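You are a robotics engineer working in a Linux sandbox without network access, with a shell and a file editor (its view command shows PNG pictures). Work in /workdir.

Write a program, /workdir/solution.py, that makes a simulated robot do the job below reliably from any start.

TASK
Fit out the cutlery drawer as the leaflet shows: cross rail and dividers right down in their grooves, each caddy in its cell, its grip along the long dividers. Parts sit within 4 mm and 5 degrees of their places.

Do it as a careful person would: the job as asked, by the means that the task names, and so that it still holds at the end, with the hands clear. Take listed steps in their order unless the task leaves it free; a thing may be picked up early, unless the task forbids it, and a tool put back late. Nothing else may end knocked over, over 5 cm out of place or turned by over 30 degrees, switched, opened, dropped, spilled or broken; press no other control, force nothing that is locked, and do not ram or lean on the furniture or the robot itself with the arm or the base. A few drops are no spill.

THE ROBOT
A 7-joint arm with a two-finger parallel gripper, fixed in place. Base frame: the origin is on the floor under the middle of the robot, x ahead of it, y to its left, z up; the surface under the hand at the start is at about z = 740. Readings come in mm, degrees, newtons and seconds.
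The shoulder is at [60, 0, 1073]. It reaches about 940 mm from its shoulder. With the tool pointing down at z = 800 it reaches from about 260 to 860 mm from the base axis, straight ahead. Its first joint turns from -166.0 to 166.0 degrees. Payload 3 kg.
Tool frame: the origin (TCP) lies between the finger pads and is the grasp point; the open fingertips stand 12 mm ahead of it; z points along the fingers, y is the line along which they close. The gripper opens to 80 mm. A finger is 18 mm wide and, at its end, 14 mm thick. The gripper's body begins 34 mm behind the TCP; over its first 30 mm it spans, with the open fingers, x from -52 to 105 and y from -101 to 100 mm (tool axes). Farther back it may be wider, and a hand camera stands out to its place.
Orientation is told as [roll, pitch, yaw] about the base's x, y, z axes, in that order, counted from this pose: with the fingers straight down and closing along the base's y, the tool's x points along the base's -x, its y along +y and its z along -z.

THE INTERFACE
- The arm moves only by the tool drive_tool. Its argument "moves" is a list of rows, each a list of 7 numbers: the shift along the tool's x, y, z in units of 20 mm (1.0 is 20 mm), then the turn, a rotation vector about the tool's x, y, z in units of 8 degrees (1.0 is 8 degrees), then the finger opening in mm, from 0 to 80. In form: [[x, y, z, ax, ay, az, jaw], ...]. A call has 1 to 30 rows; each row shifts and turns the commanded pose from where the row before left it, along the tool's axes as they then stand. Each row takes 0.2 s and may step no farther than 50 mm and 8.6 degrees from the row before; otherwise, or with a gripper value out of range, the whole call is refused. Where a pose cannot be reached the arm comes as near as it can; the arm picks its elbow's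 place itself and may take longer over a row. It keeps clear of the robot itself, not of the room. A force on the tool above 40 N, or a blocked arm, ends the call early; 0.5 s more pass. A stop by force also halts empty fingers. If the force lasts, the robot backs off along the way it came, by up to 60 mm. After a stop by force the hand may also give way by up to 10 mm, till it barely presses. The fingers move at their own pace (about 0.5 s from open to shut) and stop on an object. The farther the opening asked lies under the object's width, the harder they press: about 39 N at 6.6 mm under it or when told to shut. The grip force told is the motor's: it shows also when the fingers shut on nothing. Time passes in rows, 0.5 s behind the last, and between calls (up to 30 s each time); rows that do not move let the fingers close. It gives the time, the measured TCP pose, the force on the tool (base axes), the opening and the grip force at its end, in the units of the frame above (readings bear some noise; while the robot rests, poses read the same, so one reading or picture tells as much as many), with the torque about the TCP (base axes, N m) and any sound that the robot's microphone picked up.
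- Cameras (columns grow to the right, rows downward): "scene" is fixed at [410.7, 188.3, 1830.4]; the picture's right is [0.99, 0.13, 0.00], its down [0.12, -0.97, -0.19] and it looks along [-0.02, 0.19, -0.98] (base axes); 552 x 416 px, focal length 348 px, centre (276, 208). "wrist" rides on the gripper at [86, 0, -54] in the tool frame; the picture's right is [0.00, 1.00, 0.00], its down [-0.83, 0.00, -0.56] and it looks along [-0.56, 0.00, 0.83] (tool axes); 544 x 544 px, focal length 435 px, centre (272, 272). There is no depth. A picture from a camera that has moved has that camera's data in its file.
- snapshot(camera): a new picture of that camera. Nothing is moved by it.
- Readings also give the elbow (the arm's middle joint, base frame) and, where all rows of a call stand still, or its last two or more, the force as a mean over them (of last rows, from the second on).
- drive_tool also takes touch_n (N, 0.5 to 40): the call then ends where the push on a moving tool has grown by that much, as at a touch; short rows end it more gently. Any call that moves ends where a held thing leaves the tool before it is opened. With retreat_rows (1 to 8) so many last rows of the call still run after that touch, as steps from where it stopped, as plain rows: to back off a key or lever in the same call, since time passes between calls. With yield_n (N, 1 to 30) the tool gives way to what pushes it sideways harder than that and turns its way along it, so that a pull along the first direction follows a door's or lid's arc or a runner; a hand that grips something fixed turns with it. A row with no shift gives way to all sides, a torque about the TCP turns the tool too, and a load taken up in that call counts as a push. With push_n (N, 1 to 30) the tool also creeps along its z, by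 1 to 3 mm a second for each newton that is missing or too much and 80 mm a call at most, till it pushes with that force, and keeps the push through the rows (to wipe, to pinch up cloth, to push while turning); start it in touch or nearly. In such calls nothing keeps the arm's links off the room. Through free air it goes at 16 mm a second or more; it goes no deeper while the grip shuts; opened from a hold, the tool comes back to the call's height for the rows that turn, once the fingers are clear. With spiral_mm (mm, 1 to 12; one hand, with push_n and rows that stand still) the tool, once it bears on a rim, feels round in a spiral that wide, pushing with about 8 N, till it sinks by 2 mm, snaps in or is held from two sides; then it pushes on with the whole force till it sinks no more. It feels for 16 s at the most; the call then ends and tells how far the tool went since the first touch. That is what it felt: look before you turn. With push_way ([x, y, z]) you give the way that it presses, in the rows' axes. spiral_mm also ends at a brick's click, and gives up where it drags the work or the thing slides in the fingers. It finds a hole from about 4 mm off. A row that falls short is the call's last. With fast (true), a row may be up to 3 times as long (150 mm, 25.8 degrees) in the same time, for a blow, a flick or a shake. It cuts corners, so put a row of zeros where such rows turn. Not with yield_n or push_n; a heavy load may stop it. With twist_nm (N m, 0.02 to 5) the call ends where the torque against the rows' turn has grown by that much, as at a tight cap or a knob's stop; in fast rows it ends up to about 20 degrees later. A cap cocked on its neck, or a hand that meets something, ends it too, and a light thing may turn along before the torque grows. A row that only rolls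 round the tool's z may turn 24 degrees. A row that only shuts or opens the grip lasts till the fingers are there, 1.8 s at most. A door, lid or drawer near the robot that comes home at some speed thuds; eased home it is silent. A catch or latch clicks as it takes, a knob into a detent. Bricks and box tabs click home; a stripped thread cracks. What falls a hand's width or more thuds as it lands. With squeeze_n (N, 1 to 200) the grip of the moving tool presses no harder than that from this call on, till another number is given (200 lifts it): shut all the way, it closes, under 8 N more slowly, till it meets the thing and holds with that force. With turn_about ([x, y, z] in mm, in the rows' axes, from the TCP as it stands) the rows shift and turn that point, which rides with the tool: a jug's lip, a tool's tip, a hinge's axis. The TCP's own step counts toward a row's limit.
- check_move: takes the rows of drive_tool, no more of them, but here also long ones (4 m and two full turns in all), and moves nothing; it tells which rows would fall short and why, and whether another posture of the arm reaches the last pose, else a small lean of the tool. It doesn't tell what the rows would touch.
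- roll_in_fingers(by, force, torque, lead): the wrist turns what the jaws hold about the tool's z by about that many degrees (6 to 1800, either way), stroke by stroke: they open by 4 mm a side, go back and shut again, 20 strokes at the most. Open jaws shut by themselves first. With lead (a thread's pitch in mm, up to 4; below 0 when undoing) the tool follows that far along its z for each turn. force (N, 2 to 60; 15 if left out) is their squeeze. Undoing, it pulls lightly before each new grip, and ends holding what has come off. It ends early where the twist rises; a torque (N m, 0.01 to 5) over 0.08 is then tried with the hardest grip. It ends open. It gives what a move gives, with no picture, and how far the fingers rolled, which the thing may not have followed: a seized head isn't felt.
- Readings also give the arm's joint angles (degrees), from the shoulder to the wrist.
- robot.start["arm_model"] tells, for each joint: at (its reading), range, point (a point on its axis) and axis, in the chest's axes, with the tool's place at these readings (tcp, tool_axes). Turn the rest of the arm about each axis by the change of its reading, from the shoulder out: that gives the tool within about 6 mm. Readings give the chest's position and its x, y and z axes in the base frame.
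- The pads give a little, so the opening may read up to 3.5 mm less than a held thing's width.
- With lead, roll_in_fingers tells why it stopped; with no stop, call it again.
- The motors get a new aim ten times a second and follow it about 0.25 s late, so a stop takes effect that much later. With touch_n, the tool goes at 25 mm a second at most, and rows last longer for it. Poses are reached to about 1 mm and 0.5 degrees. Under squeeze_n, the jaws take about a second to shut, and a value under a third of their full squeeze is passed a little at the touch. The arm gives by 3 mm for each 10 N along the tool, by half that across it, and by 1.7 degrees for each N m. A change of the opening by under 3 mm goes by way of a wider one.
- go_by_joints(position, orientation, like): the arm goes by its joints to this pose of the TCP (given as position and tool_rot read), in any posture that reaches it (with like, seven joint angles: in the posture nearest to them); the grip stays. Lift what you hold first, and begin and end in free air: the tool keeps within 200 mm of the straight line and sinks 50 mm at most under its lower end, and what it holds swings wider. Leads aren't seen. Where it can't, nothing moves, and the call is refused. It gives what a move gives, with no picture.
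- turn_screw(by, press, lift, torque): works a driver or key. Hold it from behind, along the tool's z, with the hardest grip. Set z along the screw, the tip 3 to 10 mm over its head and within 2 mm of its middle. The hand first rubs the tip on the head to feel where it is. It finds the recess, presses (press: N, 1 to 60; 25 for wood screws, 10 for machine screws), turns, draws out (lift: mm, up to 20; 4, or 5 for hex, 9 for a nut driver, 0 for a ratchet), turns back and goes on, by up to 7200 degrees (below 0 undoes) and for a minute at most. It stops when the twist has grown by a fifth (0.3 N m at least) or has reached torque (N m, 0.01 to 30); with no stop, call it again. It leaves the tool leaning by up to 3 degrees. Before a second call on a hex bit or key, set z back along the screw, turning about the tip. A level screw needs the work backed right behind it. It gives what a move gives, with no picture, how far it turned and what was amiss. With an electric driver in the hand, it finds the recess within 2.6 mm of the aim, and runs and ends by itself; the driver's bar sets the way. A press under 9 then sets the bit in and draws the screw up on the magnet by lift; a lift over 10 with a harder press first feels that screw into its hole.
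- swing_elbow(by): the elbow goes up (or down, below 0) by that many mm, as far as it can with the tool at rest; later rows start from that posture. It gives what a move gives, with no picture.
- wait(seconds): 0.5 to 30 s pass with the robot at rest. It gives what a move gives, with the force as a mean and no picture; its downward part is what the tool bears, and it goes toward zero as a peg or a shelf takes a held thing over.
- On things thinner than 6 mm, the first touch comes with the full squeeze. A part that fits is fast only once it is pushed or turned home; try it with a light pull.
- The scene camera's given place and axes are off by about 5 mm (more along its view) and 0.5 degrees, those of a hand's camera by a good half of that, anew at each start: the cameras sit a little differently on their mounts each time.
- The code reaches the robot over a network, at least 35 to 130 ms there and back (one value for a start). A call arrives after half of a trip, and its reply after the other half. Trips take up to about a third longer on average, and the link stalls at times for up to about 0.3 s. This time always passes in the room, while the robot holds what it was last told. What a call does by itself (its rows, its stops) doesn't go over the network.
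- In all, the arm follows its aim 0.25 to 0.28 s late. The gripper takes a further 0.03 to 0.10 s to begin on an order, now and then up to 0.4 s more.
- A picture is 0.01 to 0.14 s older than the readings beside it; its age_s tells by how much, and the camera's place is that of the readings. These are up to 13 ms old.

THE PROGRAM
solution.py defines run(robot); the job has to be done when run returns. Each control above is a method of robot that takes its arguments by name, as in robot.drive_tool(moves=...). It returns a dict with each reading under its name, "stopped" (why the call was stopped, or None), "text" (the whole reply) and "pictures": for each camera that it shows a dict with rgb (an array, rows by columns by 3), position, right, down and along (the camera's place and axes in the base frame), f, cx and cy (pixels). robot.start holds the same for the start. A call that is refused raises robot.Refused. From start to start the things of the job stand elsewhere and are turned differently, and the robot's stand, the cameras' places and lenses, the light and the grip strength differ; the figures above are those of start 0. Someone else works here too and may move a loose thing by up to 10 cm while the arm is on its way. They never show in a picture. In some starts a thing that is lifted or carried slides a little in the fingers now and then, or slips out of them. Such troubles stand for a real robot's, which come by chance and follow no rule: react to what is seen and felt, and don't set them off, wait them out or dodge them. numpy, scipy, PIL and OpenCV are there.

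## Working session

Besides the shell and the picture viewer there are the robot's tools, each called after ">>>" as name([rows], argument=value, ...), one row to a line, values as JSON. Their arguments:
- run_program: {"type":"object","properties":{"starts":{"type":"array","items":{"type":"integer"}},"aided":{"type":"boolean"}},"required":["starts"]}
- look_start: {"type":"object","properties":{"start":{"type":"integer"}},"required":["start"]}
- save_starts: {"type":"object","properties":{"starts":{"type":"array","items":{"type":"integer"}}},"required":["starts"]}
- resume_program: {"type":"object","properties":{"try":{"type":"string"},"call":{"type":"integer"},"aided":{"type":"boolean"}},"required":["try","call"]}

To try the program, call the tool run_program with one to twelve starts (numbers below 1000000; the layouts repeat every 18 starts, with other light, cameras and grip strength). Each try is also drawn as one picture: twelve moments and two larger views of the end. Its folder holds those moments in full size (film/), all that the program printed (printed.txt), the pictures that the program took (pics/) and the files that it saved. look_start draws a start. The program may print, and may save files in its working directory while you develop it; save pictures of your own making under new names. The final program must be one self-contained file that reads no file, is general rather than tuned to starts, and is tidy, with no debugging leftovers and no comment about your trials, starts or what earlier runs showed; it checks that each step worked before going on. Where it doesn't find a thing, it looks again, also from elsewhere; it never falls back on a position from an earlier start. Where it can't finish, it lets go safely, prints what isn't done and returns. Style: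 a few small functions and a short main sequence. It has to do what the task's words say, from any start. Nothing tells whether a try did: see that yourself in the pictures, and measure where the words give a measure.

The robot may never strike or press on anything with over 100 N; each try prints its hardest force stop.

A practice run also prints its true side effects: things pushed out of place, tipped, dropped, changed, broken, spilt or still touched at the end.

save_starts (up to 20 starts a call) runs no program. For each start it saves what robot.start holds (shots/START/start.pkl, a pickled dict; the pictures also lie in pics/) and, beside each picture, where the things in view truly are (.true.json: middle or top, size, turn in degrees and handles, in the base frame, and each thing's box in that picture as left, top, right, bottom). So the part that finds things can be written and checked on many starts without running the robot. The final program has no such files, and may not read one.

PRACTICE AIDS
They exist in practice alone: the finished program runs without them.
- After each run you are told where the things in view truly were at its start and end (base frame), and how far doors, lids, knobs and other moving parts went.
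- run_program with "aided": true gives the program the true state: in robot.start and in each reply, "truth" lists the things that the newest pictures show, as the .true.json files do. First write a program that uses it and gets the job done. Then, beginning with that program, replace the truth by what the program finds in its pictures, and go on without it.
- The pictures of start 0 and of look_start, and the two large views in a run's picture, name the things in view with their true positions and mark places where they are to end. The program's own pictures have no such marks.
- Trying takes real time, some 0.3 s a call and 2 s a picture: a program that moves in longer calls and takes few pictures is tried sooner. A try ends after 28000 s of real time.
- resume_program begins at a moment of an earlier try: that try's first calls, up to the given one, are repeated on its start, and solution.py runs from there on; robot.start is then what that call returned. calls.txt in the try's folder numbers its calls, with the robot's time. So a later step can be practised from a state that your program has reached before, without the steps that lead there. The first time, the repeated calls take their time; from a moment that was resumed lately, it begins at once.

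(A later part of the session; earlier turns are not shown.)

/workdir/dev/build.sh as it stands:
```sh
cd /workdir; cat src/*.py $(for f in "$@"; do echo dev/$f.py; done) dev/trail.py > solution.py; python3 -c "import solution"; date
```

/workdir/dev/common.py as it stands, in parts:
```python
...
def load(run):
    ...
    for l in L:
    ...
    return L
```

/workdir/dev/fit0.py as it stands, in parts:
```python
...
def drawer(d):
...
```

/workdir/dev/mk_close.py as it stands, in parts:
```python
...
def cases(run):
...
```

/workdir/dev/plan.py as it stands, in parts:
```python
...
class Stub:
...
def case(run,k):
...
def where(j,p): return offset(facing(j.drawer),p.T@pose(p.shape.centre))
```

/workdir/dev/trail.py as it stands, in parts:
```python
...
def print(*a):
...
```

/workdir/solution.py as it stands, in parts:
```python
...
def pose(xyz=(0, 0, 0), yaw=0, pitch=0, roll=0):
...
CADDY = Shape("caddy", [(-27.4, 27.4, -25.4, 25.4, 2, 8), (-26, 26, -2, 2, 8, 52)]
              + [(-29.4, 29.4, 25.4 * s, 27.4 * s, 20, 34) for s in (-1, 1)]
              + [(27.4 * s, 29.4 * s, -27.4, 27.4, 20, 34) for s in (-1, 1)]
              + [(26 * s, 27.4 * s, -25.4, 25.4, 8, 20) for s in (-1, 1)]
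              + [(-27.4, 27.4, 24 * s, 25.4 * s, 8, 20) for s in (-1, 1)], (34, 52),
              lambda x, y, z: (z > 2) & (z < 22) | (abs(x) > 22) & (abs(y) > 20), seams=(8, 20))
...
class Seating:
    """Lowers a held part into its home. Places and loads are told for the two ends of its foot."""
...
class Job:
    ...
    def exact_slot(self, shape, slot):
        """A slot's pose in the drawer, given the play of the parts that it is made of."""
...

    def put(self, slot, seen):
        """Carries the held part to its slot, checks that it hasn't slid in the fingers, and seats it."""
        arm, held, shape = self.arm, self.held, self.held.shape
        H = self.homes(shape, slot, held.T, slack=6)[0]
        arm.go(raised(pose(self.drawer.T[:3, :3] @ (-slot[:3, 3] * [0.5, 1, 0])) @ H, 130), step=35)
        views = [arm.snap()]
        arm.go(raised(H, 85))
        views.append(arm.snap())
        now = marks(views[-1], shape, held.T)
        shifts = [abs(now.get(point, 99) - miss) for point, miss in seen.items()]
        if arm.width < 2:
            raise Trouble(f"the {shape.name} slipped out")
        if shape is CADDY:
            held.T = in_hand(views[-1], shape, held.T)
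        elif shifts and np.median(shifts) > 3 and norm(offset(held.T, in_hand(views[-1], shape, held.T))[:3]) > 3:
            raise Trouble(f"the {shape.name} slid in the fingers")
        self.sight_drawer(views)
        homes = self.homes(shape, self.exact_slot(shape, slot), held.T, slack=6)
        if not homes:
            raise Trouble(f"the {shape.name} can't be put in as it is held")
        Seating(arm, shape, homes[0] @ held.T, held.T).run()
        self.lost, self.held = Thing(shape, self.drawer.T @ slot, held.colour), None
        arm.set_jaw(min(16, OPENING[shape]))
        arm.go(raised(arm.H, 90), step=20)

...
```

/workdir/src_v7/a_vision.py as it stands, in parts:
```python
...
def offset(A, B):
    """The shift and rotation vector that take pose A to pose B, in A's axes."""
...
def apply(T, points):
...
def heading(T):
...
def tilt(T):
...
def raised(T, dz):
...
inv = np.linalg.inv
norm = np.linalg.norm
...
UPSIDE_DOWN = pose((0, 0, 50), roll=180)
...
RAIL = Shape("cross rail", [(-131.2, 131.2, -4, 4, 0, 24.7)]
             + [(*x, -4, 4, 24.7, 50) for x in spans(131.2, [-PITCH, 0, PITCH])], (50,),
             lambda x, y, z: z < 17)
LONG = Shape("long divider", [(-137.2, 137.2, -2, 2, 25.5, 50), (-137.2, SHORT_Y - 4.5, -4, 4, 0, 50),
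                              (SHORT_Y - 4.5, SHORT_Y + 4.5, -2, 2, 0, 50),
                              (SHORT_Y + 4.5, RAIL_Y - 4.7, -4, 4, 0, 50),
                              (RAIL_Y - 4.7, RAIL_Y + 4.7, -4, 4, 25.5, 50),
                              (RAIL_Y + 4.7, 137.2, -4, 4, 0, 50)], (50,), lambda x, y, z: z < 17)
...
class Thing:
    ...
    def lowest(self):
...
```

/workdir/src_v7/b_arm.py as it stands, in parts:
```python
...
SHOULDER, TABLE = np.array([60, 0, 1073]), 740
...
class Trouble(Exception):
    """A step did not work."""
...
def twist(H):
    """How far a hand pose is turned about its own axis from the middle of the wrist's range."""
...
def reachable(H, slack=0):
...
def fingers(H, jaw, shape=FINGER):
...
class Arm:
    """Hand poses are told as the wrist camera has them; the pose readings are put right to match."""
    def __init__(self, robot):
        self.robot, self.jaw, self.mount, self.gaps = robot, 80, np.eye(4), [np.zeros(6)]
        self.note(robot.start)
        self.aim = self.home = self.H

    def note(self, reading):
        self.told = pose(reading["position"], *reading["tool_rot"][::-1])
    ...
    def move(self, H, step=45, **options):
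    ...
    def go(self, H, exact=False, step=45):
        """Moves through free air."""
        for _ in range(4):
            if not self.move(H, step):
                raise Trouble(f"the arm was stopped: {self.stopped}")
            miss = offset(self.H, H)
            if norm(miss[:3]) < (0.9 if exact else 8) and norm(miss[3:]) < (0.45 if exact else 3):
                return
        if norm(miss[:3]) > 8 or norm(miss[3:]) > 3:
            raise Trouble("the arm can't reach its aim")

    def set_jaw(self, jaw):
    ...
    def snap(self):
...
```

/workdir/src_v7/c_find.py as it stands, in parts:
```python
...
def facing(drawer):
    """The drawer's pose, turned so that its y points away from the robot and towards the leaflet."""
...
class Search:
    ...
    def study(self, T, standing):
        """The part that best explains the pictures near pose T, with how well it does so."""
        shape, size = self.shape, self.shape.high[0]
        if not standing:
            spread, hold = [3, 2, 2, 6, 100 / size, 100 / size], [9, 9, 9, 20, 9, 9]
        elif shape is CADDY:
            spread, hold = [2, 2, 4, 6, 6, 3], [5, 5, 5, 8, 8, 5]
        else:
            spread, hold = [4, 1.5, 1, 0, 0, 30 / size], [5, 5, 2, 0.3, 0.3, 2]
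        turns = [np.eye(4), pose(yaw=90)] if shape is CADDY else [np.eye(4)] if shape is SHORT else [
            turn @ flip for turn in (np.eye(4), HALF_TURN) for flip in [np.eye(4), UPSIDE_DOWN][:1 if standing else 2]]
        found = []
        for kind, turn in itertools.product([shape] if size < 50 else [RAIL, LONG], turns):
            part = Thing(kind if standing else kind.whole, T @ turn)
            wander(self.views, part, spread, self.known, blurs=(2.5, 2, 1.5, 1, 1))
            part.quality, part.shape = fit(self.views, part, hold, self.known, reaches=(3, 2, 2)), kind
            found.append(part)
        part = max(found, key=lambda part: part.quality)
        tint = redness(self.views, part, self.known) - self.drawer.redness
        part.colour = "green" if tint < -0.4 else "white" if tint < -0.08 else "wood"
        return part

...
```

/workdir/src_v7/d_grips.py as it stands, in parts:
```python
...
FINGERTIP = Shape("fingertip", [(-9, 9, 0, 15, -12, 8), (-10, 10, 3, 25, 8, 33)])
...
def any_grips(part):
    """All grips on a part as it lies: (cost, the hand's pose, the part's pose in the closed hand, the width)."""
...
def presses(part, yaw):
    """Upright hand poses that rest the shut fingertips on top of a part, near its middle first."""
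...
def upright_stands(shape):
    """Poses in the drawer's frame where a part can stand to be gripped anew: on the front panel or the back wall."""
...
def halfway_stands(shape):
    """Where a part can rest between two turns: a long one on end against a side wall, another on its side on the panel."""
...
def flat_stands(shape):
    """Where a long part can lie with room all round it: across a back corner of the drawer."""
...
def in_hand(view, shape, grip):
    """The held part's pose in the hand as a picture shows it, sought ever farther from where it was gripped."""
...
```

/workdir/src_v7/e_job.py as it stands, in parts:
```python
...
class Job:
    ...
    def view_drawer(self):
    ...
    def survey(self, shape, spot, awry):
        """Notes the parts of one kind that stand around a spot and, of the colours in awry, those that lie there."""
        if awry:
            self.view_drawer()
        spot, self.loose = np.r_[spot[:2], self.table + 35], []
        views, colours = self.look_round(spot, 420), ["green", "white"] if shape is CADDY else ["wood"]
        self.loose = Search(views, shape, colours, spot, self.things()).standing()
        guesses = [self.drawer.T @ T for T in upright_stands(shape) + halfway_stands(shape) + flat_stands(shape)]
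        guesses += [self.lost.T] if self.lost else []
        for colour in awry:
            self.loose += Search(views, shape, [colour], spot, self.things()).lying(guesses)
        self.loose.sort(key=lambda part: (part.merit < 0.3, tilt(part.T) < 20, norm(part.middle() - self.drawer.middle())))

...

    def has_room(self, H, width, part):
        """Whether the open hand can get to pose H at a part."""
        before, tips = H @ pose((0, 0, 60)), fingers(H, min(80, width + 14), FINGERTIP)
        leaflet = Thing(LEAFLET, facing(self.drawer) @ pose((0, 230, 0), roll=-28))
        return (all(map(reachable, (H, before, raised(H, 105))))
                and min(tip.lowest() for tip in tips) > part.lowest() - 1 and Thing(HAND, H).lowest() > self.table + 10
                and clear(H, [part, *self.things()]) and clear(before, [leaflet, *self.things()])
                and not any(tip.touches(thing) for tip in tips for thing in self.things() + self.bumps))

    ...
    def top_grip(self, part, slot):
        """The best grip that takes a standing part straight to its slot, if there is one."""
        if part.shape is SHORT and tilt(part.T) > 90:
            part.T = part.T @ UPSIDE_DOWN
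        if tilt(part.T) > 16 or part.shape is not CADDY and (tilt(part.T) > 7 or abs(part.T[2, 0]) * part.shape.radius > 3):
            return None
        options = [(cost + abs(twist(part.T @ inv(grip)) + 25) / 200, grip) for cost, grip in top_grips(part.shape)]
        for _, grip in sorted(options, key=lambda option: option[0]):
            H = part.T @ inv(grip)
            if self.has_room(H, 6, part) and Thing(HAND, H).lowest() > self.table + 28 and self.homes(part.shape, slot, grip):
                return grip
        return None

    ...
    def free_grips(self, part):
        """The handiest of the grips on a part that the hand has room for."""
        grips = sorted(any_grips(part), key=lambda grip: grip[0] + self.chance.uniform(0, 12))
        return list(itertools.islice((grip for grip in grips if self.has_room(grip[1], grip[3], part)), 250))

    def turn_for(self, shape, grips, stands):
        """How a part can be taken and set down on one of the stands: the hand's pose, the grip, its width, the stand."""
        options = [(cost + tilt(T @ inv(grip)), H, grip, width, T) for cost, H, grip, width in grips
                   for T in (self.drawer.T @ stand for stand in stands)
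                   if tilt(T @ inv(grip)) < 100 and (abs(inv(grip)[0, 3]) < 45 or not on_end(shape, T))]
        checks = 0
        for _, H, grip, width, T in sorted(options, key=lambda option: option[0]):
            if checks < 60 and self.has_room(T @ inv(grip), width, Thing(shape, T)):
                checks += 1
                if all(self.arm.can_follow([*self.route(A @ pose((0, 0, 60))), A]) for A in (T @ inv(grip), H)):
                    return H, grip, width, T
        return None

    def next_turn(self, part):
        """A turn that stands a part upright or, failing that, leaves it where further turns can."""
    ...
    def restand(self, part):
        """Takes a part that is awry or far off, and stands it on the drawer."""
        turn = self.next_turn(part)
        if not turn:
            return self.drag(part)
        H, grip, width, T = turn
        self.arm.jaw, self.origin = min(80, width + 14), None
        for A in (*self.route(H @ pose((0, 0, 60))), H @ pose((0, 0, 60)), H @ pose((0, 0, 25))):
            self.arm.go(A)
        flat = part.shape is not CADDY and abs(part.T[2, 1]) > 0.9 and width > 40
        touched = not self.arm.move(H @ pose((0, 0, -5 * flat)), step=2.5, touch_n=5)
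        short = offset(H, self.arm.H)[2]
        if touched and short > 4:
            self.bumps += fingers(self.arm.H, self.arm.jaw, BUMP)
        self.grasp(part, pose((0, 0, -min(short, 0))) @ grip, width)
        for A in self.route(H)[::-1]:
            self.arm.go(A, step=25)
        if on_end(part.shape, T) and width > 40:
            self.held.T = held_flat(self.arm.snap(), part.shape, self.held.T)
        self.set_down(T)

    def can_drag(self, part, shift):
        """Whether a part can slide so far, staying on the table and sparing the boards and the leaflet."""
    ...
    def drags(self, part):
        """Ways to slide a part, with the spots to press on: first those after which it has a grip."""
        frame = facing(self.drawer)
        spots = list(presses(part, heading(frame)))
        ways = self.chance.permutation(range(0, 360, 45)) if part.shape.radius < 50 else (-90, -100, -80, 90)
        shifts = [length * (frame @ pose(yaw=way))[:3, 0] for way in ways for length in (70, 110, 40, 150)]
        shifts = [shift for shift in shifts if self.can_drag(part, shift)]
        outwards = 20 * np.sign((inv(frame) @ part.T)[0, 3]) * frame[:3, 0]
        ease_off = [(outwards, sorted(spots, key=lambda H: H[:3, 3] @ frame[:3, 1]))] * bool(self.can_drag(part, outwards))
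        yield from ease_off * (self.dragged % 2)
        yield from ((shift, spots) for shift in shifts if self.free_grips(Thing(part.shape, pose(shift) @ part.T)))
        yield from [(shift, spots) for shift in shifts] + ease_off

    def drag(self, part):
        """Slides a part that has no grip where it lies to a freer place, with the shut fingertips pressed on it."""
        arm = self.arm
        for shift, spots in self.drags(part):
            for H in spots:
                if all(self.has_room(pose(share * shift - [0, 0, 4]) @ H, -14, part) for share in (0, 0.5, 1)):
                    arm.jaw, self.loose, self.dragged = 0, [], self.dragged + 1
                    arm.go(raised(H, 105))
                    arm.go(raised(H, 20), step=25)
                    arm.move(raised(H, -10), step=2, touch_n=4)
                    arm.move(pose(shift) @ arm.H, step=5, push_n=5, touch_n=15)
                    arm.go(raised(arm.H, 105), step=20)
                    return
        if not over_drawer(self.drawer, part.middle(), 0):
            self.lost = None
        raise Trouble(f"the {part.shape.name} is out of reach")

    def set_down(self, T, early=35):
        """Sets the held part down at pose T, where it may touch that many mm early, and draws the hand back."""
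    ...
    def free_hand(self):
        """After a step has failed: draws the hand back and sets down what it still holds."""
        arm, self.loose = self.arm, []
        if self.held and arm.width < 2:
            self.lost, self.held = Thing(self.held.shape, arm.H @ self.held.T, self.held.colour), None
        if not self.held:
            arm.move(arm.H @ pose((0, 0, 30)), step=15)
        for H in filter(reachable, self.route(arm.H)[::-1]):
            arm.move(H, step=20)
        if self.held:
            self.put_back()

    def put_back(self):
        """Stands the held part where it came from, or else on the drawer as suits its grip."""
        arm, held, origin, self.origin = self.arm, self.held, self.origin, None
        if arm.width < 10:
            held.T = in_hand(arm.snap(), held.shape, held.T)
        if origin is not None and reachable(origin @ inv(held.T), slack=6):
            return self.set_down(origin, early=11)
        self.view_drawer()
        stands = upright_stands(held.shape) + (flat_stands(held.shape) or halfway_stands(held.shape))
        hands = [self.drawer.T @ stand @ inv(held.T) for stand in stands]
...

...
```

```bash
cd /workdir; cat > dev/trap.py <<'EOF'


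# experiment: what the posture is in a trap, and whether going by the joints frees it
def run(robot):
    r = robot.start
    builtins.print({k: r[k] for k in ("position", "tool_rot", "joint angles", "elbow", "gripper_width")})
    builtins.print([(j["range"]) for j in r["arm_model"]["joints"]] if "arm_model" in r and "joints" in r["arm_model"] else str(r.get("arm_model"))[:900])
    arm = Arm(robot); arm.jaw = 0
    arm.move(raised(arm.H, 1133 - arm.H[2, 3]), step=20)
    r = robot.wait(seconds=0.5)
    builtins.print({k: r[k] for k in ("position", "tool_rot", "joint angles", "elbow", "gripper_width")})
    try:
        r = robot.go_by_joints(position=[373.8, 309.8, 1133], orientation=[0, 0, 0], like=[44.5, -17.5, 0.1, 139.5, 0.0, 58.0, 44.6])
        builtins.print(r["text"])
    except robot.Refused as e:
        builtins.print("refused", e)
EOF
sh dev/build.sh trap; python3 - <<'EOF'
import pickle,glob
s=pickle.load(open(sorted(glob.glob('/workdir/shots/*/start.pkl'))[0],'rb'))
print(s['arm_model'])
for f in sorted(glob.glob('/workdir/shots/*/start.pkl'))[:18]:
    s=pickle.load(open(f,'rb')); print(f.split('/')[-2], s['position'], s['tool_rot'], s['joint angles'])
EOF
```

```text
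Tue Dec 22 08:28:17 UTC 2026
{'at': [44.48, -17.55, 0.12, 139.51, 0.04, 58.04, 44.55], 'range': [[-164.0, 164.0], [-99.0, 99.0], [-164.0, 164.0], [6.0, 174.0], [-164.0, 164.0], [-33.0, 179.0], [-209.0, 119.0]], 'point': [[60.0, 0.0, 0.0], [60.0, 0.0, 0.0], [-8.0, -66.8, 301.3], [48.0, -11.5, 326.2], [311.2, 247.8, 192.9], [311.2, 247.8, 192.9], [373.9, 309.6, 85.9]], 'axis': [[0.0, 0.0, 1.0], [-0.7007, 0.7135, 0.0], [-0.2151, -0.2113, 0.9535], [-0.7021, 0.7121, -0.0006], [0.6044, 0.5954, -0.5294], [-0.7018, 0.7123, -0.0001], [0.0, -0.0001, -1.0]], 'slides': [False, False, False, False, False, False, False], 'tcp': [373.9, 309.6, -14.1], 'tool_axes': [[-1.0, -0.0004, 0.0], [-0.0004, 1.0, -0.0001], [0.0, -0.0001, -1.0]]}
0 [373.8, 309.8, 1058.9] [0.0, 0.0, 0.0] [44.5, -17.5, 0.1, 139.5, 0.0, 58.0, 44.6]
1 [59.0, 551.0, 1034.7] [0.0, 0.0, 0.0] [89.3, 2.7, 0.8, 120.8, 0.0, 56.5, 90.1]
10 [473.7, 258.3, 1089.7] [0.0, 0.0, 0.0] [31.9, -11.0, 0.1, 128.2, 0.0, 62.8, 32.0]
11 [484.8, 253.4, 1067.4] [0.0, 0.0, 0.0] [30.0, -8.7, 0.8, 129.1, 0.1, 59.6, 30.7]
12 [173.9, 421.8, 1042.1] [0.0, 0.0, 0.0] [73.5, -17.1, 1.3, 141.7, 0.5, 55.4, 74.5]
13 [502.1, 75.2, 1009.3] [0.0, 0.0, 0.0] [9.5, -12.4, 0.1, 142.3, 0.0, 50.1, 9.6]
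14 [365.8, 318.7, 1018.4] [0.0, 0.0, 0.0] [45.3, -14.3, 0.8, 142.8, 0.3, 51.5, 46.0]
15 [45.9, 439.0, 1047.5] [0.0, 0.0, 0.0] [64.0, -19.1, 26.7, 140.6, 10.1, 56.9, 83.9]
16 [221.1, 453.9, 1056.3] [0.0, 0.0, 0.0] [69.6, -10.3, 0.9, 132.5, 0.2, 57.7, 70.3]
17 [463.8, 142.6, 1001.0] [0.0, 0.0, 0.0] [18.7, -15.1, 0.7, 146.4, 0.2, 48.7, 19.2]
2 [92.5, 398.8, 1028.3] [0.0, 0.0, 0.0] [73.0, -23.2, 12.2, 149.0, 5.9, 53.9, 80.7]
3 [86.3, 398.7, 1080.4] [0.0, 0.0, 0.0] [71.4, -27.2, 13.6, 144.0, 7.0, 62.7, 80.4]
4 [389.8, 120.5, 1024.9] [0.0, 0.0, 0.0] [19.5, -32.3, 0.6, 157.2, 0.4, 55.1, 19.8]
5 [440.1, 204.1, 1065.5] [0.0, 0.0, 0.0] [26.5, -19.7, 1.6, 140.4, 0.6, 59.2, 27.7]
6 [431.9, 120.7, 1035.4] [0.0, 0.0, 0.0] [16.3, -25.1, 1.6, 150.0, 0.9, 55.2, 17.3]
7 [397.2, 118.4, 1057.8] [0.0, 0.0, 0.0] [20.3, -33.5, -0.9, 153.0, -0.6, 60.5, 19.8]
8 [415.0, 30.0, 1025.6] [0.0, 0.0, 0.0] [4.5, -31.2, 0.2, 156.3, 0.2, 54.9, 4.6]
9 [73.7, 549.4, 1032.0] [0.0, 0.0, 0.0] [87.7, 2.6, 0.9, 121.3, -0.1, 56.1, 88.6]
```

>>> resume_program(try="043_start70", call=882, aided=true)

```text
start 70: the program ran to its end; ended at 1611 s after 3 calls; force stops 3, the hardest at 50 N; side effects: none; picture: runs/044_start70/film.png
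truly, at the start (base frame, mm): cutlery drawer box middle [418.0, 519.0, 782.0], turned -40.0 degrees; notched cross rail middle [271.0, 709.0, 774.0], turned 43.0 degrees; long divider middle [169.0, 820.0, 774.0], turned 43.0 degrees; long divider middle [203.0, 783.0, 774.0], turned 43.0 degrees; long divider middle [237.0, 746.0, 774.0], turned 43.0 degrees; short divider middle [532.0, 234.0, 774.0], turned 46.0 degrees; short divider middle [589.0, 178.0, 774.0], turned 46.0 degrees; green caddy middle [598.0, 316.0, 775.0], turned -44.0 degrees; white caddy middle [665.0, 178.0, 775.0], turned -75.0 degrees; white caddy middle [659.0, 405.0, 775.0], turned 14.0 degrees; green caddy middle [711.0, 272.0, 775.0], turned -60.0 degrees; cutlery drawer parts board middle [634.0, 281.0, 752.0], turned -44.0 degrees
truly, at the end (base frame, mm): cutlery drawer box middle [418.0, 520.0, 782.0], turned -40.0 degrees; notched cross rail middle [478.0, 592.0, 773.0], turned 140.0 degrees; long divider middle [294.0, 680.0, 789.0], turned 23.0 degrees; long divider middle [444.0, 555.0, 802.0], turned 50.0 degrees; long divider middle [427.0, 659.0, 806.0], turned -164.0 degrees; short divider middle [532.0, 234.0, 774.0], turned 46.0 degrees; short divider middle [589.0, 178.0, 774.0], turned 46.0 degrees; green caddy middle [598.0, 316.0, 775.0], turned -44.0 degrees; white caddy middle [665.0, 178.0, 775.0], turned -75.0 degrees; white caddy middle [659.0, 405.0, 775.0], turned 14.0 degrees; green caddy middle [711.0, 272.0, 775.0], turned -60.0 degrees
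{'position': [238.9, 569.3, 1518.0], 'tool_rot': [-83.9, 4.4, 159.1], 'joint angles': [94.0, 1.6, -17.0, 63.3, 164.3, -32.4, 100.4], 'elbow': [78.6, 90.7, 1387.4], 'gripper_width': 0.0}
{'at': [50.25, -4.16, 1.16, 126.53, 0.1, 57.62, 51.33], 'range': [[-164.0, 164.0], [-99.0, 99.0], [-164.0, 164.0], [6.0, 174.0], [-164.0, 164.0], [-33.0, 179.0], [-209.0, 119.0]], 'point': [[60.0, 0.0, 0.0], [60.0, 0.0, 0.0], [45.3, -17.6, 315.2], [96.7, 46.7, 321.2], [326.6, 334.6, 185.3], [326.6, 334.6, 185.3], [381.6, 403.4, 78.3]], 'axis': [[0.0, 0.0, 1.0], [-0.7689, 0.6394, 0.0], [-0.0464, -0.0558, 0.9974], [-0.7817, 0.6237, -0.0015], [0.5274, 0.6597, -0.5353], [-0.7811, 0.6244, 0.0], [0.0001, 0.0001, -1.0]], 'slides': [False, False, False, False, False, False, False], 'tcp': [381.6, 403.4, -21.7], 'tool_axes': [[-1.0, -0.0005, -0.0001], [-0.0005, 1.0, 0.0001], [0.0001, 0.0001, -1.0]]}
{'position': [239.7, 567.6, 1257.7], 'tool_rot': [-83.3, 4.6, 159.6], 'joint angles': [17.3, -22.3, 52.9, 120.5, 164.2, 10.9, 118.4], 'elbow': [-31.8, 41.6, 1384.7], 'gripper_width': 0.0}
time: 1610.9
position: [373.7, 309.9, 1132.9]
tool_rot: [-0.1, 0.2, 0.0]
ft_force: [0.9, -0.8, 0.2]
wrist_torque: [-0.01, 0.04, -0.01]
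gripper_width: 0.0
grip_force: 17.7
joint angles: [42.5, -20.8, 1.9, 131.3, 0.8, 69.6, 44.0]
elbow: [30.6, -20.6, 1396.9]
chest position: [0.1, 0.1, 1073.0]
chest axes: [[1.0, 0.0, 0.0], [0.0, 1.0, 0.0], [0.0, 0.0, 1.0]]
stops so far: 3, the hardest at 50 N
0 seated; []
```

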